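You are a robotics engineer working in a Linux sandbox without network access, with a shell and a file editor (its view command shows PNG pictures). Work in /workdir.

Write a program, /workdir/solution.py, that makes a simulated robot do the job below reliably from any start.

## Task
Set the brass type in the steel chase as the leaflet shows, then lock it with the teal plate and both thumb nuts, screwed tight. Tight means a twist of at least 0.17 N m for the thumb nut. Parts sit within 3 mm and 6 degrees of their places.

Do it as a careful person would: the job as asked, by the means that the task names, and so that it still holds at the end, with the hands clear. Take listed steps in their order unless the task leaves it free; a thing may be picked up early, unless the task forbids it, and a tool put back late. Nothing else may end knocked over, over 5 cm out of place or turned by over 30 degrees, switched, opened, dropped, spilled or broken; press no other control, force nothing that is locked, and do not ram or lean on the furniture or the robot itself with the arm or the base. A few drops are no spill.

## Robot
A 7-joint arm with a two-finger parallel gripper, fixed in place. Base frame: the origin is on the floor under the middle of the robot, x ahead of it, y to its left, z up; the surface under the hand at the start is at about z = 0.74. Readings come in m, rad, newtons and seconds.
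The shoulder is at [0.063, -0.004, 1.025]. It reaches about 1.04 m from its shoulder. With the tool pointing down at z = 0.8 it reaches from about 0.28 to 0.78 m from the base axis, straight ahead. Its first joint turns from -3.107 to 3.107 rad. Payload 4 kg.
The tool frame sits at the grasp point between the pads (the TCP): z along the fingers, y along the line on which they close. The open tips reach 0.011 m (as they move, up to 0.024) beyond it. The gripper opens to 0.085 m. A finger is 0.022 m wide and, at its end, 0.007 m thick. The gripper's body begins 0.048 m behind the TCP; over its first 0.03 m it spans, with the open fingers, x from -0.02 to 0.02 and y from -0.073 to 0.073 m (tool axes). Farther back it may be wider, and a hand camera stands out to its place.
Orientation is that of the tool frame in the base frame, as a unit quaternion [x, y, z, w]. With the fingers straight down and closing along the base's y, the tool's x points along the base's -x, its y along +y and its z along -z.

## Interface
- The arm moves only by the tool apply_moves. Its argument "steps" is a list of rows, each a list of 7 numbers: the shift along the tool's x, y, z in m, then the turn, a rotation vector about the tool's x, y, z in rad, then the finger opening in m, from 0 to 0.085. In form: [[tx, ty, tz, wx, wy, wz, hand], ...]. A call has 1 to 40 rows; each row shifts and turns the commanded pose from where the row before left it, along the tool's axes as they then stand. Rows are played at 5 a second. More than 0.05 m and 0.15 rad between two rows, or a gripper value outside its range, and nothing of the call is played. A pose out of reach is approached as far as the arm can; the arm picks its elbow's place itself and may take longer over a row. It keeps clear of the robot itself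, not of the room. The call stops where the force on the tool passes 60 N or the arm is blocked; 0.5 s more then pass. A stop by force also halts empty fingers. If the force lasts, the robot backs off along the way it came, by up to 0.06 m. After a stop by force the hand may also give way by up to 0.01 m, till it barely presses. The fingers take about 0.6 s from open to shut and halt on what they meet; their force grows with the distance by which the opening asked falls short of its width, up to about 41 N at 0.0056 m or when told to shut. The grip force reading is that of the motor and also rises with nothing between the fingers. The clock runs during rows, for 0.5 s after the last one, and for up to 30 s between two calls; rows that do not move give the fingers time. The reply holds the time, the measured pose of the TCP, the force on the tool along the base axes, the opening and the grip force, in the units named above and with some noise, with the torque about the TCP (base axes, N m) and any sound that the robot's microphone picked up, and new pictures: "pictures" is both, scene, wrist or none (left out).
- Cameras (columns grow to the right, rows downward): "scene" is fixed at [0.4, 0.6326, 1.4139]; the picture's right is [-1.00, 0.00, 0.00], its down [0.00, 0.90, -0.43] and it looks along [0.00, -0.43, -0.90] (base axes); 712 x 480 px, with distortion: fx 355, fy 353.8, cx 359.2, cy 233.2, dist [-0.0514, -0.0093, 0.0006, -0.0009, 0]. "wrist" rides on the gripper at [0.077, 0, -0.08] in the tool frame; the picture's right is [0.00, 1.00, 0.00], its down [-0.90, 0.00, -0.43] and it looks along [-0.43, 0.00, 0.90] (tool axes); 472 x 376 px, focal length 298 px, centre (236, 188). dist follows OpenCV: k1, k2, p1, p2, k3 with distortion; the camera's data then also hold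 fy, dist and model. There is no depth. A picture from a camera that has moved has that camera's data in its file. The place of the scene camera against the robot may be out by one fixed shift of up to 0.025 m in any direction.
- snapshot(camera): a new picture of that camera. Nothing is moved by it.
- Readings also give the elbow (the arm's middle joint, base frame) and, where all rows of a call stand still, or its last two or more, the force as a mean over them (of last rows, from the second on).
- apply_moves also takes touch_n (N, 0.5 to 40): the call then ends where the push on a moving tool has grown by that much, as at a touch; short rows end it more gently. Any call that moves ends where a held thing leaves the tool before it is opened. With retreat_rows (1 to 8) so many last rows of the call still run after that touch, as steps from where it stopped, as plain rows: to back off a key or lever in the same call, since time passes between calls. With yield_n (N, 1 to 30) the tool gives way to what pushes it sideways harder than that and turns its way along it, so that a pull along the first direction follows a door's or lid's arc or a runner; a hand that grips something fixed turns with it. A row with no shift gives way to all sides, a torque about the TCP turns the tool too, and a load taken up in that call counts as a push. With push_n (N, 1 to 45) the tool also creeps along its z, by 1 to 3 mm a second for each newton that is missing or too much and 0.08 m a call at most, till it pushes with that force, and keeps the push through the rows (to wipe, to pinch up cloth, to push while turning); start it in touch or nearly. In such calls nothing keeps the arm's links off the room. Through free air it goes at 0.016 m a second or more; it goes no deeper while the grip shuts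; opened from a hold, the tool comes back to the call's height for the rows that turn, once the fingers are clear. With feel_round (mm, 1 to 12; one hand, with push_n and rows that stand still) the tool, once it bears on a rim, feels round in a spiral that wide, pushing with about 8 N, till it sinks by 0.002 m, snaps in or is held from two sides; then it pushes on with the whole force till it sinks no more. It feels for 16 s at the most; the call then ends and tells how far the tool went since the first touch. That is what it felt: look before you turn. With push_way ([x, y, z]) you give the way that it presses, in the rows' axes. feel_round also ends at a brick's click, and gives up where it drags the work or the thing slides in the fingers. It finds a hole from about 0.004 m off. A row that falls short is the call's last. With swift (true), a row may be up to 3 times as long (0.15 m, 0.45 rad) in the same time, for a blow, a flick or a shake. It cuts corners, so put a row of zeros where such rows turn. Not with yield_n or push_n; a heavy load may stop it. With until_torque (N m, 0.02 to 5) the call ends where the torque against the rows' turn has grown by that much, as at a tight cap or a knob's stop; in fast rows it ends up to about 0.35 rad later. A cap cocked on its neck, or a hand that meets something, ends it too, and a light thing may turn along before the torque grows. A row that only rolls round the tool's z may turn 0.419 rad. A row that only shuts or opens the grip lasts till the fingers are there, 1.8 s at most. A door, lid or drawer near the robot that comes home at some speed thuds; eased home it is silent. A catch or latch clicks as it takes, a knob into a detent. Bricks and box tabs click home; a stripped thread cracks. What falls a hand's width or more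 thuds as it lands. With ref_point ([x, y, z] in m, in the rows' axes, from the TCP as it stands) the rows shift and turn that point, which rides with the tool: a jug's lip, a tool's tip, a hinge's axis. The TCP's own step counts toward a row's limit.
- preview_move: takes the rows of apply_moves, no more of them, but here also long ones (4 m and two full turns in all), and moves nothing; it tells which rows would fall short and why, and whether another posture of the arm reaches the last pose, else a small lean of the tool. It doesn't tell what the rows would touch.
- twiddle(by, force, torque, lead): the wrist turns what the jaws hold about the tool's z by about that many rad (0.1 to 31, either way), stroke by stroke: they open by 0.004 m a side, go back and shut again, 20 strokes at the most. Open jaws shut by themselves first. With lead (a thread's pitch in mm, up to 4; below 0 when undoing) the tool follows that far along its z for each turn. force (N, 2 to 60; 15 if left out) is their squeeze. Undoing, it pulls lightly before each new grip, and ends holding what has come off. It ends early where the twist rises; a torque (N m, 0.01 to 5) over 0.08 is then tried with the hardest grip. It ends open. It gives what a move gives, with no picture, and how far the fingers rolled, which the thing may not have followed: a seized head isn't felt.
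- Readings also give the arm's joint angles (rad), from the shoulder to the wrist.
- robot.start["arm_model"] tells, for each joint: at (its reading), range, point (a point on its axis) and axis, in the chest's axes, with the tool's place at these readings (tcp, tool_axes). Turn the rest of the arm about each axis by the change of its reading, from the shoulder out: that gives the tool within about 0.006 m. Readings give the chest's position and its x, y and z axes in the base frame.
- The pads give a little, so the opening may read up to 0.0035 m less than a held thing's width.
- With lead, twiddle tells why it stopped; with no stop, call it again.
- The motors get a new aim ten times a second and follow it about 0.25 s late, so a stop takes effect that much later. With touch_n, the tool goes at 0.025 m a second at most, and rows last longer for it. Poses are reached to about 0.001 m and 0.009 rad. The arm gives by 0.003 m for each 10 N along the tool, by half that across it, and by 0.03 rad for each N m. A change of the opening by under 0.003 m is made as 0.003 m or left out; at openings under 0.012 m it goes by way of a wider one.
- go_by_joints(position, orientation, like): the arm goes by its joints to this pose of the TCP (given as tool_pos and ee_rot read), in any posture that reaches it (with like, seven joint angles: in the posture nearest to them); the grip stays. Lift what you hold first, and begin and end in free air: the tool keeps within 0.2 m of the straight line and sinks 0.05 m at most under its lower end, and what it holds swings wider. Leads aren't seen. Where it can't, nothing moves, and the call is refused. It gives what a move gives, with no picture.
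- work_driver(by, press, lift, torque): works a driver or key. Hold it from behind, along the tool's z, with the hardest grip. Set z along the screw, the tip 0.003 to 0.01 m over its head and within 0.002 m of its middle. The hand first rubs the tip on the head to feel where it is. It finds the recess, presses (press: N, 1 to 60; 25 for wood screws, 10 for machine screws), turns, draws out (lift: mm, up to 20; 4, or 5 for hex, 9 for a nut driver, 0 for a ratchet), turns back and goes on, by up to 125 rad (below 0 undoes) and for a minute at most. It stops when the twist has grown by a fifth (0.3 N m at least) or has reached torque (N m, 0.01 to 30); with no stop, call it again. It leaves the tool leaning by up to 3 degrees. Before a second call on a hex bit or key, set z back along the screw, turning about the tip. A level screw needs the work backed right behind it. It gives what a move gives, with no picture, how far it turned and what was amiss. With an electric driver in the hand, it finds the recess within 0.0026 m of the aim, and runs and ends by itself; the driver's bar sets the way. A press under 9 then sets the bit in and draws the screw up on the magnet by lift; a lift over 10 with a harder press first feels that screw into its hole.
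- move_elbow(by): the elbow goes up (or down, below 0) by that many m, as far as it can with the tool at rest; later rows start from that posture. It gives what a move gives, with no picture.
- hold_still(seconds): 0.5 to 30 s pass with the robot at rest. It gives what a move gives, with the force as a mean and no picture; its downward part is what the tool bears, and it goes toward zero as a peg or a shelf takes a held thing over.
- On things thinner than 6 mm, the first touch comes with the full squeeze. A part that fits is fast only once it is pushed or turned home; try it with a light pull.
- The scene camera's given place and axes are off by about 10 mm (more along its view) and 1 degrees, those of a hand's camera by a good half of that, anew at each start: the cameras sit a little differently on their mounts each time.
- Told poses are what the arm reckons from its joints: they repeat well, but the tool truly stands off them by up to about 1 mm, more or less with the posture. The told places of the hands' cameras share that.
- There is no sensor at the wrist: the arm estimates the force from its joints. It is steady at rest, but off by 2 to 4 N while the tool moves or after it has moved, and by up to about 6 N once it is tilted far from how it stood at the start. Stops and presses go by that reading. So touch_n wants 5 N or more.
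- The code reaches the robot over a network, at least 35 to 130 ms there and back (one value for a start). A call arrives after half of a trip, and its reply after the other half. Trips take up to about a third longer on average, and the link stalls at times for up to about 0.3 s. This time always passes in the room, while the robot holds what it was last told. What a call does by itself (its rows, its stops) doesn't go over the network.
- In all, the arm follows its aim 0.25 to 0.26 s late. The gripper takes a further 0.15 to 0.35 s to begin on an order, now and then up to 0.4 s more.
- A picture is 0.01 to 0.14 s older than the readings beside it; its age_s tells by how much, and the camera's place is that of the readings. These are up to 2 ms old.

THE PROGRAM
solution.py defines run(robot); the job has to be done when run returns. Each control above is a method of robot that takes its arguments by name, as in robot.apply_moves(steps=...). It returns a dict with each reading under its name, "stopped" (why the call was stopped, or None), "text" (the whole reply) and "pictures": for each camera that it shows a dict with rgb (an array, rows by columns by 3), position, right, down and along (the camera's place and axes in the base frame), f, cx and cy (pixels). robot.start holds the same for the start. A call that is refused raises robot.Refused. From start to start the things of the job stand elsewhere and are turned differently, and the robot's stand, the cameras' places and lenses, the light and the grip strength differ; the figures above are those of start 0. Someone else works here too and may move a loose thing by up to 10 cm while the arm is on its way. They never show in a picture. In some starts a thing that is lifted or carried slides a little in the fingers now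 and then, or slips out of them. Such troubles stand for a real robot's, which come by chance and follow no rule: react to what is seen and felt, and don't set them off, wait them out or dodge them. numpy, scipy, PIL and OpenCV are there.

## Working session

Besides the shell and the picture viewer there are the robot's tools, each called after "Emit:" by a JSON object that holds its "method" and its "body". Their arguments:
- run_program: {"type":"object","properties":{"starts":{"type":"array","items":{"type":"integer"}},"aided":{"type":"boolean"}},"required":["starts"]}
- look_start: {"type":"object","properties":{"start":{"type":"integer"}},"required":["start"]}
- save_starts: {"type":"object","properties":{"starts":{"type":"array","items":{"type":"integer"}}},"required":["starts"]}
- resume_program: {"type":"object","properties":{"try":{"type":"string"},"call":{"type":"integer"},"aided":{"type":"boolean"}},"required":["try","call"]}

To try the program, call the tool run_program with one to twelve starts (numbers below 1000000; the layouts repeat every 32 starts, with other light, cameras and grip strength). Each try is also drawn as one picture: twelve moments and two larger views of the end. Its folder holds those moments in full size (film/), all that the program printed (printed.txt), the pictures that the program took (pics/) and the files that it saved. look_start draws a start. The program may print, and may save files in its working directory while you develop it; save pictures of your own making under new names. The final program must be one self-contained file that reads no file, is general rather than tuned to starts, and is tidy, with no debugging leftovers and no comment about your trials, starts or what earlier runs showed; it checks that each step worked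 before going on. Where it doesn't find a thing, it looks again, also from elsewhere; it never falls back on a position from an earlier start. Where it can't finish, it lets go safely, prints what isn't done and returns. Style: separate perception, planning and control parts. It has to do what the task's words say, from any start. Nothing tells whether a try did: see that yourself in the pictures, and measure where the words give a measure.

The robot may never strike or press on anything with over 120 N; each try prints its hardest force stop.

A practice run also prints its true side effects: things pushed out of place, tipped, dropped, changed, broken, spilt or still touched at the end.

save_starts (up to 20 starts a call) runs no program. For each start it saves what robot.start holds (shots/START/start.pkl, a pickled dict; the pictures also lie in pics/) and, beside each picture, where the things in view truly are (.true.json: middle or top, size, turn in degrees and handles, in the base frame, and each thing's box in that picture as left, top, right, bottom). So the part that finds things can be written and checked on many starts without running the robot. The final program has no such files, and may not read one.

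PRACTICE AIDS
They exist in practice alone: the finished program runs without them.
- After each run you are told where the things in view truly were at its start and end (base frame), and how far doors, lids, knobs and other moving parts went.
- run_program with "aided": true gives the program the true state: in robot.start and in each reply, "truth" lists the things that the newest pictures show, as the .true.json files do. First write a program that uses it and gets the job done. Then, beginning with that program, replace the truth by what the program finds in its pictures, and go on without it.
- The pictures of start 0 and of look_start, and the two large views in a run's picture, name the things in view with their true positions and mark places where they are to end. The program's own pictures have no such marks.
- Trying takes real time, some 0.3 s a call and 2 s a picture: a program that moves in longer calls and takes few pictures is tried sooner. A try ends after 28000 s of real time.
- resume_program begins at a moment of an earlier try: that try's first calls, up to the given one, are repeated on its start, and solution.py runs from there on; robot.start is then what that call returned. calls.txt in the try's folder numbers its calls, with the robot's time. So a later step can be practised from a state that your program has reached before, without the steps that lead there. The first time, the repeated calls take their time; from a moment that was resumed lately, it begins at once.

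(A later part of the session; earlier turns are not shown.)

```bash
cd /workdir; ls; ls src dev; wc -l src/*.py; cat src/a_geometry.py src/b_shapes.py
```

```text
dev
pics
runs
shots
solution.py
src
start0
dev:
__pycache__
base.py
build.py
cal007.pkl
cal008.pkl
cal009.pkl
cal009_old.pkl
cal1.py
cal2.py
cal3.py
cal4.py
cal5.py
close0.pkl
close1.pkl
close2.pkl
col.py
col2.pkl
col2.py
ed.py
fing0.py
g0.pkl
g1.pkl
hook.py
lib.py
m1.py
m2.py
m3.py
m4.py
m5.py
mock.py
mock2.py
mont.py
n0.pkl
n1.pkl
o1.txt
o2.txt
parts0.pkl
parts1.pkl
parts11.pkl
parts15.pkl
parts17.pkl
parts18.pkl
parts27.pkl
parts45.pkl
parts62.pkl
parts9.pkl
poses007.pkl
shapefit.py
t1.py
t10.py
t11.py
t12.py
t13.py
t14.py
t15.py
t16.py
t17.py
t18.py
t19.py
t2.py
t3.py
t4.py
t5.py
t6.py
t7.py
t8.py
t9.py
tri.py
vis.py
world0.pkl
world1.pkl
world11.pkl
world15.pkl
world17.pkl
world18.pkl
world27.pkl
world45.pkl
world62.pkl
world9.pkl
x_ins.py
x_plate.py
x_survey.py
x_touch.py
x_tw.py

src:
a_geometry.py
b_shapes.py
c_camera.py
d_bench.py
e_parts.py
f_paths.py
g_grasps.py
h_arm.py
  258 src/a_geometry.py
  166 src/b_shapes.py
  260 src/c_camera.py
  186 src/d_bench.py
  425 src/e_parts.py
  136 src/f_paths.py
  229 src/g_grasps.py
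   68 src/h_arm.py
 1728 total
"""Set the brass type in the chase, lay the plate against it and screw both nuts tight.

Parts of this file: geometry and shapes, perception, planning, control, the job.
Lengths are in metres; poses are 4 x 4 matrices in the robot's base frame.
"""
import copy
import itertools

import cv2
import numpy as np
from scipy.spatial import cKDTree
from scipy.spatial.transform import Rotation

# =============================================================================
# Geometry
# =============================================================================

MM = 1e-3
UP = np.array([0.0, 0.0, 1.0])


def turn(vector):
    return Rotation.from_rotvec(vector).as_matrix()


def turn_vector(R):
    return Rotation.from_matrix(R).as_rotvec()


def rot_x(a):
    c, s = np.cos(a), np.sin(a)
    return np.array([[1, 0, 0], [0, c, -s], [0, s, c]])


def rot_y(a):
    c, s = np.cos(a), np.sin(a)
    return np.array([[c, 0, s], [0, 1, 0], [-s, 0, c]])


def rot_z(a):
    c, s = np.cos(a), np.sin(a)
    return np.array([[c, -s, 0], [s, c, 0], [0, 0, 1]])


def wrap(angle):
    return (angle + np.pi) % (2 * np.pi) - np.pi


def pose(R=None, p=(0, 0, 0)):
    T = np.eye(4)
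    T[:3, 3] = p
    if R is not None:
        T[:3, :3] = R
    return T


def shift(x=0.0, y=0.0, z=0.0):
    return pose(p=(x, y, z))


def nudge(step):
    """The pose of a shift and a rotation vector."""
    return pose(turn(step[3:6]), step[:3])


def inverse(T):
    return pose(T[:3, :3].T, -T[:3, :3].T @ T[:3, 3])


def carry(T, points):
    return np.asarray(points) @ T[:3, :3].T + T[:3, 3]


def heading(T):
    return np.arctan2(T[1, 0], T[0, 0])


def level(angle):
    return np.array([np.cos(angle), np.sin(angle), 0.0])


def squared_to(T, way):
    """The pose turned as little as can be so that one of its axes lies along a direction."""
    along = way @ T[:3, :3]
    axis = T[:3, abs(along).argmax()] * np.sign(along[abs(along).argmax()])
    about = np.cross(axis, way)
    return pose(turn(about / np.sinc(np.arccos(min(axis @ way, 1)) / np.pi)) @ T[:3, :3], T[:3, 3])


def distance_across(a, b):
    return np.hypot(a[0] - b[0], a[1] - b[1])


def box(low, high, T=np.eye(4)):
    """A box as the pose of its middle and its half sizes."""
    low, high = np.array(low, float), np.array(high, float)
    return T @ pose(p=(low + high) / 2), abs(high - low) / 2


CORNERS = np.array(list(itertools.product((-1, 1), repeat=3)), float)


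def pack(boxes):
    return np.array([T for T, _ in boxes]), np.array([half for _, half in boxes])


def gaps(Ta, half_a, Tb, half_b):
    """The gaps between pairs of boxes, along the axis that parts them best; below zero they overlap."""
    A, B = Ta[:, :3, :3].transpose(0, 2, 1), Tb[:, :3, :3].transpose(0, 2, 1)
    crossed = np.cross(A[:, :, None], B[:, None]).reshape(-1, 9, 3)
    sizes = np.linalg.norm(crossed, axis=2, keepdims=True)
    axes = np.concatenate([A, B, np.where(sizes > 0.05, crossed / (sizes + 1e-12), A[:, :1])], 1)
    apart = abs(axes @ (Tb[:, :3, 3:] - Ta[:, :3, 3:]))
    extents = abs(axes @ Ta[:, :3, :3]) @ half_a[..., None] + abs(axes @ Tb[:, :3, :3]) @ half_b[..., None]
    return (apart - extents).max((1, 2))


def hidden(points, eye, boxes):
    """Which points lie behind one of the boxes, seen from eye."""
    out = np.zeros(len(points), bool)
    for T, half in boxes:
        start = (points - T[:3, 3]) @ T[:3, :3]
        way = (eye - T[:3, 3]) @ T[:3, :3] - start
        way = np.where(abs(way) < 1e-12, 1e-12, way)
        a, b = (3e-5 - half - start) / way, (half - 3e-5 - start) / way
        out |= np.maximum(np.minimum(a, b).max(1), 0) < np.minimum(np.maximum(a, b).min(1), 1)
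    return out


def along_lines(lines, step):
    """Points on the lines, clear of their ends, with their directions and line numbers."""
    points, ways, numbers = [], [], []
    for k, (a, b) in enumerate(np.array(lines, float)):
        length = np.linalg.norm(b - a)
        margin = min(MM, length / 4)
        n = max(1, round((length - 2 * margin) / step))
        t = (margin + (np.arange(n) + 0.5) / n * (length - 2 * margin)) / length
        points.append(a + t[:, None] * (b - a))
        ways.append(np.tile((b - a) / length, (n, 1)))
        numbers += [k] * n
    return np.vstack(points), np.vstack(ways), np.array(numbers)


def loop_lines(loop, z):
    return [((*loop[i - 1], z), (*loop[i], z)) for i in range(len(loop))]


# =============================================================================
# Shapes: the robot
# =============================================================================

DOWN = np.diag([-1.0, 1.0, -1.0])
SHOULDER = np.array([0.06, 0.0, 1.0248])
UPPER_ARM, FOREARM, HAND = 0.4207, 0.3144, 0.3095
WIDE_OPEN = 0.085
CAMERA_MOUNT = pose(np.array([[0, 1, 0], [-0.9029, 0, -0.4298], [-0.4298, 0, 0.9029]]).T, (0.0769, 0, -0.0795))
PAD_HALF, PAD_LENGTH = 0.011, 0.0374

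# Knuckles, palm and wrist, the block on the palm's back, the camera and the housing above it.
HAND_BLOCKS = (((-0.02, -0.068, -0.1), (0.02, 0.068, -0.045)), ((-0.044, -0.044, -0.36), (0.044, 0.044, -0.078)),
               ((-0.058, -0.025, -0.145), (0, 0.025, -0.095)), ((0.04, -0.02, -0.125), (0.105, 0.02, -0.068)),
               ((0, -0.05, -0.185), (0.08, 0.05, -0.135)))


def tip_reach(opening):
    """How far the finger tips stand beyond the TCP."""
    return 0.024 - 0.05715 + np.sqrt(0.05715 ** 2 - (opening / 2 - 0.0062) ** 2)


def finger_boxes(opening, T=np.eye(4), margin=0.0):
    """Both fingers: pad, the rib behind it and the links above."""
    tip, m, boxes = tip_reach(opening), margin, []
    for s in (-1, 1):
        y = opening / 2
        boxes += [box((-PAD_HALF - m, s * (y - m / 3), tip - 0.04), (PAD_HALF + m, s * (y + 0.0075 + m), tip + m), T),
                  box((-0.008 - m, s * (y + 0.004), tip - 0.04), (0.008 + m, s * (y + 0.012 + m), tip - 0.007 + m), T),
                  box((-0.019 - m, s * (y - m / 3), tip - 0.09), (0.019 + m, s * (y + 0.032 + m), tip - 0.031 + m), T)]
    return boxes


def hand_boxes(opening):
    return finger_boxes(opening) + [box(low, high) for low, high in HAND_BLOCKS]


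def finger_lines(opening):
    """The edges of the pads that the wrist camera sees."""
    tip, lines = tip_reach(opening), []
    top, w = tip - PAD_LENGTH, PAD_HALF
    for s in (-1, 1):
        face, front, inner, outer = [s * (opening / 2 + d * MM) for d in (-0.42, 0, 0.8, 5.85)]
        lines += [((w, inner, top), (w, inner, tip - 0.004)), ((w, outer, top), (w, outer, tip - 0.004)),
                  ((w, inner, top), (w, outer, top)), ((-w, face, top), (-w, face, tip - 0.004)),
                  ((-0.007, face, tip), (0.007, face, tip)),
                  ((0.0095, front, tip - 0.0018), (0.0095, outer, tip - 0.0018))]
    return np.array(lines) + (0.7 * MM, 0, 0)


def joint_angles(T):
    """The joints for this tool pose with the elbow up, or None where it is out of reach."""
    wrist = T[:3, 3] - HAND * T[:3, 2] - SHOULDER
    d = np.linalg.norm(wrist)
    if not UPPER_ARM - FOREARM < d < UPPER_ARM + FOREARM:
        return None
    elbow = np.pi - np.arccos((UPPER_ARM ** 2 + FOREARM ** 2 - d * d) / (2 * UPPER_ARM * FOREARM))
    lift = np.arccos(wrist[2] / d) - np.arccos((UPPER_ARM ** 2 + d * d - FOREARM ** 2) / (2 * UPPER_ARM * d))
    pan = np.arctan2(wrist[1], wrist[0])
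    M = (rot_z(pan) @ rot_y(lift + elbow)).T @ T[:3, :3] @ np.diag([-1.0, -1.0, 1.0])
    return np.array([pan, lift, 0, elbow, -np.arctan2(M[1, 2], M[0, 2]), np.arccos(np.clip(M[2, 2], -1, 1)),
                     -np.arctan2(M[2, 1], -M[2, 0])])


def joint_room(T):
    """How far the joints stay from their limits, a stretched arm and a straight wrist at this pose."""
    q = joint_angles(T)
    if q is None:
        return -1.0
    return min(q[3] - 0.25, 2.53 - q[3], q[5] - 0.15, 2.04 - q[5], 2.4 - abs(q[4]), (3.0 - abs(q[6])) / 2)


def reachable(T):
    return joint_room(T) > 0.1


# =============================================================================
# Shapes: the chase (x along the channels from their closed end, z up from their floor)
# =============================================================================

TABLE_Z = 0.74
CHASE_BACK, RAIL_END, CHASE_END, CHASE_HALF = 0.0112, 0.1232, 0.1805, 0.0595
ROW_PITCH, CHANNEL, RAIL_HEIGHT, CHASE_BASE = 0.03775, 0.0215, 0.008, 0.012
CHASE_MIDDLE = ((CHASE_END - CHASE_BACK) / 2, 0, 0)
STUD_X, STUD_Y, STUD_RADIUS, STUD_HEIGHT = 0.1627, 0.03715, 0.003, 0.018


def chase_shape():
    """The chase's edges and the boxes that it is made of."""
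    ys = [-CHASE_HALF] + [k * ROW_PITCH + s * CHANNEL / 2 for k in (-1, 0, 1) for s in (-1, 1)] + [CHASE_HALF]
    top = [(-CHASE_BACK, ys[0])]
    for i in range(0, 8, 2):
        top += [(0, ys[i - 1]), (0, ys[i])] if i else []
        top += [(RAIL_END, ys[i]), (RAIL_END, ys[i + 1])]
    top += [(-CHASE_BACK, ys[-1])]
    apron = [(RAIL_END, ys[0]), (CHASE_END, ys[0]), (CHASE_END, ys[-1]), (RAIL_END, ys[-1])]
    lines = loop_lines(top, RAIL_HEIGHT) + loop_lines(top, -0.4 * MM)[2:-1] + loop_lines(apron, -0.7 * MM)[1:]
    boxes = [((-CHASE_BACK, ys[0], -CHASE_BASE), (CHASE_END, ys[-1], 0)),
             ((-CHASE_BACK, ys[0], -MM), (0, ys[-1], RAIL_HEIGHT))]
    boxes += [((-MM, ys[i], -MM), (RAIL_END, ys[i + 1], RAIL_HEIGHT)) for i in range(0, 8, 2)]
    return lines, boxes


CHASE_LINES, CHASE_BLOCKS = chase_shape()
STUD_BLOCKS = [((STUD_X - STUD_RADIUS, y - STUD_RADIUS, 0), (STUD_X + STUD_RADIUS, y + STUD_RADIUS, STUD_HEIGHT))
               for y in (STUD_Y, -STUD_Y)]
CHASE_EDGES = along_lines(CHASE_LINES, 3 * MM)


def chase_boxes(chase):
    return [box(low, high, chase) for low, high in CHASE_BLOCKS + STUD_BLOCKS]


# =============================================================================
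# Shapes: the parts (origin in the middle, x along the row, y glyph-up, z out of the face)
# =============================================================================

BRASS, WOOD, TEAL, FACE, GLYPH, BLACK, TABLE, MAT, RIM = range(9)
DEPTH, DIE_HEIGHT, RELIEF = 0.020, 0.023, 0.003
MAT_HEIGHT = 0.006
LEAFLET_WIDTH, LEAFLET_HEIGHT = 0.43, 0.33
PLATE_SIZE, HOLE_X, HOLE_RADIUS = (0.0538, 0.1159, 0.0098), 0.011, 0.00355
NUT_RADIUS, NUT_HEIGHT, NUT_WALL, BORE_RADIUS = 0.0121, 0.0117, 0.010, 0.0031


def arc(x, y, a, b, start, end, n):
    return [(x + a * np.cos(t), y + b * np.sin(t)) for t in np.radians(np.linspace(start, end, n))]


def mirrored(half):
    return half + [(-x, y) for x, y in half[::-1] if x]


def half_turned(half):
    return half + [(-x, -y) for x, y in half]


# The width of each die and the outlines of its glyph as it looks from above, in millimetres.
GLYPHS = {
    "K": (18.4, [[(7.8, -8), (7.8, 8), (4.3, 8), (4.3, 1.3), (-3.5, 8), (-7.8, 8), (-1.2, 1.2), (-7.8, -8),
                  (-3.8, -8), (1.6, -0.8), (4.3, -3), (4.3, -8)]]),
    "N": (19.9, [half_turned([(8.4, -8), (8.4, 8), (5.4, 8), (-5.1, -2.6), (-5.1, 8)])]),
    "A": (19.7, [mirrored([(3.5, -4.7), (4.7, -8), (8.3, -8), (2.1, 8)]), [(-2.1, -1.3), (0, 4.3), (2.1, -1.3)]]),
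    "H": (20.4, [mirrored([(5.3, -1.7), (5.3, -8), (8.7, -8), (8.7, 8), (5.3, 8), (5.3, 1.7)])]),
    "T": (16.3, [mirrored([(1.7, -8), (1.7, 4.7), (6.7, 4.7), (6.7, 8)])]),
    "U": (21.6, [arc(0, -1, 9.2, 7, 180, 360, 11) + [(9.2, 8), (5.8, 8)] + arc(0, -1, 5.8, 3.6, 360, 180, 9)
                 + [(-5.8, 8), (-9.2, 8)]]),
    "O": (20.8, [arc(0, 0, 8.9, 8, 0, 340, 18), arc(0, 0, 5.5, 4.8, 340, 0, 18)]),
    "Y": (18.9, [mirrored([(1.6, -8), (1.6, -1), (8.3, 8), (4.2, 8), (0, 2.3)])]),
    "heart": (15.9, [mirrored([(0, -6.3), (1.9, -3.8)] + arc(3.1, 2.6, 3.25, 4.1, -35, 150, 7) + [(0, 4)])]),
    "leaf": (17.6, [[(0.85, -7.9)] + arc(0, 1.9, 4.55, 6.4, -79, 259, 14) + [(-0.85, -7.9)],
                    [(-0.35, -3), (0.35, -3), (0.35, 5.5), (-0.35, 5.5)]]),
    "star": (17.9, [[(r * np.cos(t), r * np.sin(t) - 0.6)
                     for r, t in zip((7.9, 3.3) * 5, np.radians(90 + 36 * np.arange(10)))]]),
    "border": (52.4, [half_turned([(23, 0), (17.9, 5.15), (13.4, 0.7), (8.9, 5.15), (4.5, 0.7), (0, 5.15),
                                   (-4.5, 0.7), (-8.9, 5.15), (-13.4, 0.7), (-17.9, 5.15)])]),
}


def face_points(low, high, step):
    """Points spread over the faces of a box, with their normals and areas."""
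    low, high = np.array(low), np.array(high)
    points, normals, areas = [], [], []
    for axis, side in itertools.product(range(3), (-1, 1)):
        counts = np.where(np.arange(3) == axis, 1, np.ceil((high - low) / step)).astype(int)
        cells = (np.indices(counts).reshape(3, -1).T + 0.5) / counts
        cells[:, axis] = side > 0
        points.append(low + cells * (high - low))
        normals += [side * np.eye(3)[axis]] * len(cells)
        areas += [np.prod(np.delete(high - low, axis)) / len(cells)] * len(cells)
    return np.vstack(points), np.array(normals), np.array(areas)


def box_lines(low, high):
    loop = [(low[0], low[1]), (high[0], low[1]), (high[0], high[1]), (low[0], high[1])]
    return loop_lines(loop, high[2]) + loop_lines(loop, low[2]) + [((*p, low[2]), (*p, high[2])) for p in loop]


def circle_lines(x, y, z, radius, n):
    radius /= np.cos(np.pi / n)
    return loop_lines(arc(x, y, radius, radius, 0, 360 - 360 / n, n), z)


class Kind:
    """The shape and look of one kind of part.

    turns are the rotations that leave it as it was; rests are the ways in which it can lie.
    """

    def __init__(self, name, size, material, glyph=None, turns=(np.eye(3),), rests=(np.eye(3),)):
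        self.name, self.size, self.material = name, np.array(size), material
        self.glyph, self.turns, self.rests = glyph, turns, rests
        self.half = self.size / 2
        self.body = (-self.half, self.half - RELIEF * UP * (glyph is not None))
        self.coarse_skin, self.fine_skin = [self.skin(max(self.size) ** 0.5 * k) for k in (0.036, 0.014)]
        self.edges = along_lines(self.lines(), 1.2 * MM)

    def skin(self, step):
        points, normals, areas = face_points(*self.body, step)
        materials = np.full(len(points), self.material)
        if self.glyph is not None:
            materials[normals[:, 2] > 0] = FACE
        return points, normals, areas, materials

    def lines(self):
        lines = box_lines(*self.body)
        for loop in self.glyph or []:
            lines += loop_lines(np.array(loop) * MM, self.half[2])
        return lines

    def blocks(self):
        return [self.body]


class Plate(Kind):
    def lines(self):
        return box_lines(*self.body) + [line for s in (-1, 1)
                                        for line in circle_lines(HOLE_X, s * STUD_Y, self.half[2], HOLE_RADIUS, 14)]


class Nut(Kind):
    def skin(self, step):
        points, normals, areas = face_points(self.body[0] + (NUT_HEIGHT - NUT_WALL) * UP, self.body[1], step)
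        radii = np.hypot(points[:, 0], points[:, 1])
        wall = normals[:, 2] == 0
        normals[wall, :2] = points[wall, :2] / radii[wall, None]
        points[wall, :2] = normals[wall, :2] * NUT_RADIUS
        areas[wall] *= np.pi / 4
        keep = wall | ((radii < NUT_RADIUS) & (radii > BORE_RADIUS))
        return points[keep], normals[keep], areas[keep], np.full(keep.sum(), self.material)

    def lines(self):
        return circle_lines(0, 0, self.half[2], NUT_RADIUS, 36) + circle_lines(0, 0, self.half[2], BORE_RADIUS, 14)

    def blocks(self):
        return []


def make_kinds():
    same, half_turn = np.eye(3), rot_z(np.pi)
    on_sides = (same, rot_x(np.pi), rot_x(np.pi / 2), rot_x(-np.pi / 2), rot_y(np.pi / 2), rot_y(-np.pi / 2))
    flips = (same, rot_x(np.pi), rot_y(np.pi), half_turn)
    kinds = [Kind(name, (width * MM, DEPTH, DIE_HEIGHT), BRASS, loops, rests=on_sides[:4 if name == "border" else 6])
             for name, (width, loops) in GLYPHS.items()]
    kinds += [Kind("spacer", (0.014, DEPTH, DEPTH), WOOD, turns=[rot_x(a) @ f for a in (0, np.pi / 2) for f in flips],
                   rests=(same, rot_y(np.pi / 2))),
              Plate("plate", PLATE_SIZE, TEAL, turns=flips[:2]),
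              Nut("nut", (2 * NUT_RADIUS, 2 * NUT_RADIUS, NUT_HEIGHT), BRASS,
                  turns=[rot_z(a) for a in np.radians(np.arange(0, 360, 20))])]
    kinds = {kind.name: kind for kind in kinds}
    for name in ("H", "N", "O", "border"):
        kinds[name].turns = (same, half_turn)
    return kinds


KINDS = make_kinds()

# The forme as the leaflet sets it: each row from the closed end of its channel on.
ROWS = (("spacer", "K", "N", "A", "H", "T", "spacer"),
        ("spacer", "heart", "U", "O", "Y", "leaf", "spacer"),
        ("border", "star", "border"))



def make_places():
    """Each kind of part with its pose in the chase, in the leaflet's order."""
    places = []
    for number, row in enumerate(ROWS):
        x = 0.0
        for kind in map(KINDS.get, row):
            places.append((kind, shift(x + kind.half[0], (1 - number) * ROW_PITCH, kind.half[2])))
            x += kind.size[0]
    places.append((KINDS["plate"], shift(STUD_X - HOLE_X, 0, PLATE_SIZE[2] / 2)))
    return places + [(KINDS["nut"], shift(STUD_X, s * STUD_Y, PLATE_SIZE[2] + NUT_HEIGHT / 2)) for s in (1, -1)]


PLACES = make_places()
```

```bash
cd /workdir; cat src/f_paths.py src/g_grasps.py src/h_arm.py
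```

```text
# =============================================================================
# Planning: paths and viewpoints
# =============================================================================

# The hand and what it holds travel this high over the table, above all that lies on it.
HOVER = 0.048


class Obstacles:
    """Boxes to keep clear of."""

    def __init__(self, boxes):
        self.T, self.half = pack(boxes)

    def distances(self, points):
        """From each point to each box."""
        local = np.einsum("bji,abj->abi", self.T[:, :3, :3], points[:, None] - self.T[:, :3, 3])
        return np.linalg.norm(np.maximum(abs(local) - self.half, 0), axis=2)

    def clearances(self, T, shapes, most=0.01):
        """How far each box is from the shapes that ride on pose T, up to most."""
        poses, halves = T @ shapes[0], shapes[1]
        a, b = np.nonzero(self.distances(poses[:, :3, 3]) < np.linalg.norm(halves, axis=1)[:, None] + most)
        out = np.full(len(self.T), most)
        np.minimum.at(out, b, gaps(poses[a], halves[a], self.T[b], self.half[b]))
        return out

    def clearance(self, T, shapes):
        return self.clearances(T, shapes).min()


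def air_limits(world):
    """What bounds the room in which the hand travels."""
    bench = world.bench
    return Obstacles([bench.top(HOVER - 6 * MM), *bench.walls(), *(part.box for part in world.loose)])


def hand_shapes(opening, held=None):
    """The boxes of the hand and of what it holds, in the tool's frame."""
    return pack(hand_boxes(opening) + ([held.box] if held else []))


def lowest(T, shapes):
    poses = T @ shapes[0]
    return (poses[:, 2, 3] - (abs(poses[:, 2, :3]) * shapes[1]).sum(1)).min()


def lifted(T, shapes, world):
    """The pose straight above T at which the hand may travel."""
    T = shift(z=max(0.0, world.bench.table + HOVER - lowest(T, shapes))) @ T
    limits = air_limits(world)
    for rise in np.arange(0, 0.05, 0.005):
        if limits.clearance(shift(z=rise) @ T, shapes) > 5 * MM:
            return shift(z=rise) @ T
    return T


def lean_and_yaw(R):
    """Split a tool orientation into a lean about a level axis and a yaw."""
    axis = np.cross(-UP, R[:, 2])
    size = np.linalg.norm(axis)
    lean = axis / size * np.arctan2(size, -R[2, 2]) if size > 1e-9 else np.zeros(3)
    return lean, heading(turn(-lean) @ R @ DOWN)


def straight_path(start, goal, step=0.045):
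    """Poses on a straight line; the hand yaws the way round that the last joint allows."""
    (lean0, yaw0), (lean1, yaw1) = lean_and_yaw(start[:3, :3]), lean_and_yaw(goal[:3, :3])
    way = goal[:3, 3] - start[:3, 3]
    short = wrap(yaw1 - yaw0)
    for yaw in (short, short - np.copysign(2 * np.pi, short), short):
        angle = np.hypot(yaw, np.linalg.norm(lean1 - lean0))
        n = max(1, int(np.ceil(max(np.linalg.norm(way) / step, angle / 0.13))))
        poses = [pose(turn(lean0 + (lean1 - lean0) * t) @ rot_z(yaw0 + yaw * t) @ DOWN, start[:3, 3] + way * t)
                 for t in np.linspace(0, 1, n + 1)]
        rolls = [q[6] for q in map(joint_angles, poses) if q is not None]
        if np.all(abs(np.diff(rolls)) < np.pi):
            break
    return poses[1:]


def viewpoint(target, distance, yaw, slant=0.0, toward=None):
    """The tool pose whose camera looks at target, slanted from the vertical toward a bearing."""
    upright = rot_z(yaw) @ rot_y(np.arcsin(-CAMERA_MOUNT[0, 2])) @ DOWN
    toward = yaw if toward is None else toward
    R = turn(slant * np.array([np.sin(toward), -np.cos(toward), 0])) @ upright
    eye = np.asarray(target) - distance * R @ CAMERA_MOUNT[:3, 2]
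    return pose(R, eye - R @ CAMERA_MOUNT[:3, 3])


def bearing(point):
    return np.arctan2(point[1] - SHOULDER[1], point[0] - SHOULDER[0])


def plan_view(target, distance, slant, toward, joints, is_free):
    """A handy, free tool pose for a look at target, as near to the wished direction as can be."""
    for farther, outward in itertools.product((0, 0.04, 0.08, 0.14), (0, 0.15, 0.3, 0.45, 0.6)):
        lean = slant * level(toward) + outward * level(bearing(target))
        options = []
        for yaw in bearing(target) + np.radians(np.arange(30, 331, 30)):
            T = viewpoint(target, distance + farther, yaw, np.linalg.norm(lean), np.arctan2(lean[1], lean[0]))
            if reachable(T):
                q = joint_angles(T)
                options.append((np.linalg.norm(q - joints) + 2 * (q[3] - 1.5) ** 2 + 3 * (1 + T[2, 2]), T))
        for _, T in sorted(options, key=lambda option: option[0]):
            if is_free(T):
                return T
    return None


def plan_route(start, goal, shapes, world):
    """Waypoints of a free way between two poses in the air, or None."""
    limits = air_limits(world)
    allowed = min(0.0, limits.clearance(start, shapes) - MM)
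    room = min(0.03, joint_room(start) - 0.01)
    ends = [start[:3, 3], goal[:3, 3]]
    way = bearing(np.mean(ends, 0))
    hub = pose(rot_z(way + np.pi) @ DOWN, SHOULDER * (1, 1, 0) + 0.46 * level(way) + (world.bench.table + 0.17) * UP)

    def works(route):
        poses = [start]
        for waypoint in route:
            poses += straight_path(poses[-1], waypoint, 0.03)
        if any(joint_room(T) < room or joint_angles(T) is None for T in poses[1:]):
            return False
        steps = np.diff([joint_angles(T) for T in poses[1:]], axis=0)
        return np.all(abs(steps) < 0.7) and all(limits.clearance(T, shapes) > allowed for T in poses[1:])

    for by_hub, (rise, inward) in itertools.product((False, True), ((0, 0), (0.03, 0), (0.06, 0.03), (0.12, 0.08))):
        first, last = [pose(p=rise * UP - inward * level(bearing(T[:3, 3]))) @ T for T in (start, goal)]
        route = [first] * (rise > 0) + [hub] * by_hub + [last] * (rise > 0) + [goal]
        if works(route):
            return route
    return None


# =============================================================================
# Planning: grasps and places to put things down
# =============================================================================

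# How high over a part's foot the finger tips hold it on its way into the chase.
TYPE_HOLD, PLATE_HOLD, NUT_HOLD = 0.011, 0.0058, 0.0035


class Grasp:
    """A part's pose, the tool's pose in its frame, its width between the pads and the jaws' spare room."""

    def __init__(self, part, tips, R, width, cost=0.0):
        self.part, self.width, self.cost = part, width, cost
        self.tool = pose(R, tips - tip_reach(width) * R[:, 2])
        self.spare = 0.012 if part.known else 0.015

    @property
    def goal(self):
        return self.part.T @ self.tool

    @property
    def opening(self):
        return self.width + self.spare

    @property
    def held(self):
        """The part in the tool's frame."""
        return self.part.at(inverse(self.tool))


def surroundings(world, without=None):
    """All that the hand may not touch near the table: the loose parts come first, the flat ground last."""
    bench = world.bench
    return Obstacles([part.box for part in world.parts(without)] + chase_boxes(world.chase) + bench.walls()
                     + [(T, half + (MM, MM, 0)) for T, half in bench.boards] + [bench.top()])


def approach(T):
    """The way that leads out of a grasp at T: as steeply up as the pads allow."""
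    back = UP - (UP @ T[:3, 1]) * T[:3, 1]
    return back / np.linalg.norm(back)


def grasp_room(grasp, T, obstacles):
    """The least room round the hand as it comes to T and shuts."""
    return min(obstacles.clearance(T, hand_shapes(grasp.opening)), obstacles.clearance(T, hand_shapes(grasp.width)),
               obstacles.clearance(pose(p=0.015 * approach(T)) @ T, hand_shapes(grasp.opening)))


def can_take(grasp, obstacles):
    """Whether the hand gets to the grasp, with narrower jaws if need be."""
    if not reachable(grasp.goal) or not reachable(shift(z=0.045) @ grasp.goal):
        return False
    for narrower in (0.0, 0.005):
        grasp.spare -= narrower
        if grasp_room(grasp, grasp.goal, obstacles) > 1.3 * MM:
            return True
    grasp.spare += narrower
    return False


def fitting_grasps(part):
    """The grasps from straight above with which a part that stands flat can go into its place."""
    kind, grasps = part.kind, []
    half = kind.half
    if kind.name == "plate":
        holds, spin, width = [(0, y, PLATE_HOLD) for y in (0, -0.01, 0.01)], np.pi / 2, kind.size[0]
    elif kind.name == "nut":
        holds, spin, width = [(0, 0, NUT_HOLD)], 0.0, kind.size[0]
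    else:
        shifts = (0, -0.012, 0.012) if kind.name == "border" else (max(0.0, PAD_HALF + 1.2 * MM - half[0]),)
        holds, spin, width = [(x, 0, TYPE_HOLD) for x in shifts], 0.0, DEPTH
    for T, hold, side in itertools.product(part.poses(), holds, (0, np.pi)):
        if part.flat and part.known and T[2, 2] > 0.99:
            grasps.append(Grasp(part.at(T), hold - half[2] * UP, rot_z(spin + side) @ DOWN, width,
                                100 * np.hypot(*hold[:2]) + 0.3 * (side > 0)))
    return grasps


def plan_fitting(part, place, world, obstacles):
    """The best grasp that takes the part straight to a place in the chase, or None."""
    grasps = [grasp for grasp in fitting_grasps(part)
              if reachable(world.chase @ place @ grasp.tool) and can_take(grasp, obstacles)]
    return min(grasps, default=None, key=lambda grasp: (
        grasp.cost - 100 * grasp.spare - 300 * min(grasp_room(grasp, grasp.goal, obstacles), 3 * MM)
        - 3 * min(joint_room(grasp.goal), 0.3)))


def pad_cover(kind, tips, R):
    """The area of the part's side that a pad covers, and how far its middle is from the part's."""
    low, high = kind.body
    across = np.nonzero(abs(R[:, 1]) < 0.5)[0]
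    cells = (np.indices((12, 12)).reshape(2, -1).T + 0.5) / 12
    if kind.name == "nut":
        low, high = (-0.006, -0.006, low[2]), (0.006, 0.006, high[2])
    low, high = np.array(low), np.array(high)
    window = np.maximum(low, tips - 0.03)[across], np.minimum(high, tips + 0.03)[across]
    points = np.zeros((len(cells), 3))
    points[:, across] = window[0] + cells * (window[1] - window[0])
    local = (points - tips) @ R
    under = (abs(local[:, 0]) < PAD_HALF - MM) & (local[:, 2] < -0.5 * MM) & (local[:, 2] > -0.03)
    if not under.any():
        return 0.0, 0.0
    return under.mean() * np.prod(window[1] - window[0]), np.linalg.norm(points[under].mean(0))


def loose_grasps(part):
    """Grasps across any two faces that stand about upright, with the hand leaning along them."""
    kind, grasps = part.kind, []
    twins = [part.at(T) for T in part.poses()[:9]] if kind.name == "nut" else [part]
    axes = (1,) if kind.name == "nut" else [k for k in range(3) if kind.size[k] < 0.06]
    thin = min(kind.size) < 0.013
    sideways = (0,) if kind.name == "nut" else (0, -4, 4, -8, 8) + (-15, 15) * (max(kind.size) > 0.04)
    for twin, axis, sign in itertools.product(twins, axes, (-1, 1)):
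        y, up = sign * np.eye(3)[axis], twin.T[2, :3]
        if abs(y @ up) > 0.72:
            continue
        down = -squared_to(twin.T, UP)[2, :3].round()
        if abs(down @ y) > 0.5:
            continue
        for lean, deep, aside in itertools.product(np.radians((0, -12, 12, -22, 22, -32, 32, -40, 40, -50, 50, -58, 58, -68, 68)),
                                                   (6, 3, 0.5, -2, -4), sideways):
            z = turn(lean * y) @ down
            R = np.c_[np.cross(y, z), y, z]
            tips = (deep * z + aside * R[:, 0]) * MM
            area, offset = pad_cover(kind, tips, R)
            if area > (45 if thin else 90) * MM ** 2:
                cost = 80 * MM ** 2 / min(area, 220 * MM ** 2) + 50 * offset + 0.4 * (axis == 2) + 0.3 * (axis != 1)
                grasps.append(Grasp(twin, tips, R, kind.size[axis], cost))
    return grasps


def free_spots(part, world):
    """Level spots within easy reach that have room for the part and the hand, the best first."""
    bench = world.bench
    radius = np.linalg.norm(np.sort(part.kind.half)[1:])
    spots = bench.grid(0.012, 0.0).reshape(-1, 3).astype(float)
    spots[:, 2] = bench.ground(spots)
    away = spots - bench.middle
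    reach = np.hypot(*(spots - SHOULDER)[:, :2].T)
    good = (away[:, 0] > 0.05 + radius - bench.FRONT) & (away[:, 0] < 0.13) & (abs(away[:, 1]) < 0.42)
    good &= (reach > 0.38) & (reach < 0.66)
    for angle in np.radians(np.arange(0, 360, 30)):
        good &= bench.ground(spots + (radius + 0.008) * level(angle)) == spots[:, 2]
    spots, reach = spots[good], reach[good]
    things = Obstacles([other.box for other in world.parts(part)] + chase_boxes(world.chase))
    room = things.distances(spots + 0.01 * UP).min(1) - radius
    costs = -4 * np.minimum(room, 0.06) + 0.3 * np.linalg.norm(spots - part.p, axis=1) + 0.6 * abs(reach - 0.53)
    chosen = []
    for k in np.argsort(costs):
        if room[k] > 0.012 and len(chosen) < 14 and all(distance_across(spots[k], s) > 0.035 for s in chosen):
            chosen.append(spots[k])
    return chosen


def standing_on(part, down):
    """The part at the origin's level, with one of its own directions pointing down."""
    R = Rotation.align_vectors([-UP], [down])[0].as_matrix()
    twin = part.at(pose(R, abs(down) @ part.kind.half * UP))
    twin.flat = twin.handled = True
    return twin


def plan_move(part, world, is_wanted, only_turn=False):
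    """A grasp and a free spot for a part, stood more upright where that can be done.

    is_wanted judges the part as it would then lie. Returns the grasp and that part, or None.
    """
    obstacles = surroundings(world, part)
    now = -squared_to(part.T, UP)[2, :3].round()
    faces = [down for down in np.vstack([np.eye(3), -np.eye(3)]) if (part.known or part.handled)
             and down @ now == 0 and standing_on(part, down).uprightness > standing_on(part, now).uprightness]
    grasps = [grasp for grasp in loose_grasps(part) if reachable(grasp.goal)]
    spots, takeable = free_spots(part, world), {}
    for downs in [faces] + [[now]] * (not only_turn):
        options = []
        for grasp, down in itertools.product(grasps, downs):
            rest = standing_on(grasp.part, down)
            T = rest.T @ grasp.tool
            floor = lowest(T, hand_shapes(grasp.width))
            if floor > 1.5 * MM and abs(T[2, 1]) < 0.1:
                lean = np.arccos(-T[2, 2]) ** 2 + np.arccos(-grasp.goal[2, 2]) ** 2
                options.append((grasp.cost + lean - 200 * min(floor, 3 * MM) - 3 * min(joint_room(grasp.goal), 0.25),
                                grasp, rest))
        tried = 0
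        for _, grasp, rest in sorted(options, key=lambda option: option[0]):
            if grasp not in takeable:
                takeable[grasp] = can_take(grasp, obstacles)
            if not takeable[grasp] or tried > 12:
                continue
            tried += 1
            for spot in spots:
                ends = [rest.at(pose(rot_z(yaw), spot) @ rest.T) for yaw in np.radians(np.arange(0, 360, 20))]
                ends.sort(key=lambda end: -joint_room(end.T @ grasp.tool) + 0.1 * abs(
                    (joint_angles(end.T @ grasp.tool) if reachable(end.T @ grasp.tool) else np.zeros(7))[6]))
                for end in ends:
                    T = end.T @ grasp.tool
                    if joint_room(T) > 0.15 and grasp_room(grasp, T, obstacles) > 1.3 * MM and is_wanted(end):
                        return grasp, end
    return None


def plan_rearranging(part, place, world):
    """A move that brings a part nearer to the state in which it can go into its place, or None."""
    obstacles = surroundings(world, part)

    def is_wanted(end):
        if not end.known:
            return True
        if end.uprightness == 1:
            return plan_fitting(end, place, world, obstacles) is not None
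        trial = copy.copy(world)
        trial.loose = [other for other in world.loose if other is not part] + [end]
        return plan_move(end, trial, lambda _: True, only_turn=True) is not None

    return plan_move(part, world, is_wanted)


def plan_clearing(part, world):
    """A move for one of the part's neighbours that makes room round it, or None."""
    neighbours = [other for other in world.loose
                  if other is not part and Obstacles([part.box]).clearances(np.eye(4), pack([other.box]), 0.04)[0] < 0.03]
    for other in sorted(neighbours, key=lambda other: distance_across(other.p, part.p)):
        move = plan_move(other, world, lambda end: distance_across(end.p, part.p) > 0.08)
        if move is not None:
            return other, move
    return None


# =============================================================================
# Control: the arm
# =============================================================================

class Arm:
    """Straight moves, guarded pushes, the grip and the wrist camera."""

    def __init__(self, robot):
        self.robot = robot
        self.camera = Camera(robot.start["pictures"]["wrist"])
        self.aim = WIDE_OPEN
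        self.note(robot.start)

    def note(self, reply):
        self.reply = reply
        self.T = pose(Rotation.from_quat(reply["ee_rot"]).as_matrix(), reply["tool_pos"])
        self.opening = reply["opening"]
        self.force = np.array(reply["contact_force"])
        self.joints = np.array(reply["joint angles"])

    def play(self, steps, rest=0, **options):
        """Play steps in the tool's frame. Returns whether all of them ran."""
        rows = [[*map(float, step), self.aim] for step in steps] + [[0.0] * 6 + [self.aim]] * rest
        for k in range(0, len(rows), 40):
            self.note(self.robot.apply_moves(steps=rows[k:k + 40], **options))
            if self.reply["stopped"] or any("out of reach" in key for key in self.reply):
                return False
        return True

    def follow(self, poses, **options):
        links = [inverse(a) @ b for a, b in zip([self.T] + poses, poses)]
        return self.play([(*T[:3, 3], *turn_vector(T[:3, :3])) for T in links], **options)

    def move(self, *goals, step=0.045, **options):
        """Go through the goals on straight lines."""
        poses = [self.T]
        for goal in goals:
            poses += straight_path(poses[-1], goal, step)
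        return self.follow(poses[1:], **options)

    def push(self, vector, step=MM, **options):
        """Shift the commanded pose by a vector in base axes, slowly."""
        n = max(1, int(np.ceil(np.linalg.norm(vector) / step)))
        return self.play([(*(self.T[:3, :3].T @ vector / n), 0, 0, 0)] * n, **options)

    def grip(self, opening, rest=3):
        self.aim = float(np.clip(opening, 0, WIDE_OPEN))
        self.play([], rest=rest)

    def square_elbow(self):
        """Bring the elbow back over the arm's plane if it has wandered; only in free air."""
        like = joint_angles(self.T)
        if abs(self.joints[2]) > 0.3 and like is not None:
            self.go_by_joints(self.T)

    def go_by_joints(self, T):
        try:
            self.note(self.robot.go_by_joints(position=T[:3, 3].tolist(), like=joint_angles(T).tolist(),
                                              orientation=Rotation.from_matrix(T[:3, :3]).as_quat().tolist()))
        except self.robot.Refused:
            return False
        return True

    def look(self):
        self.play([], rest=1, pictures="wrist")
        return View(self.reply, self.camera)
```

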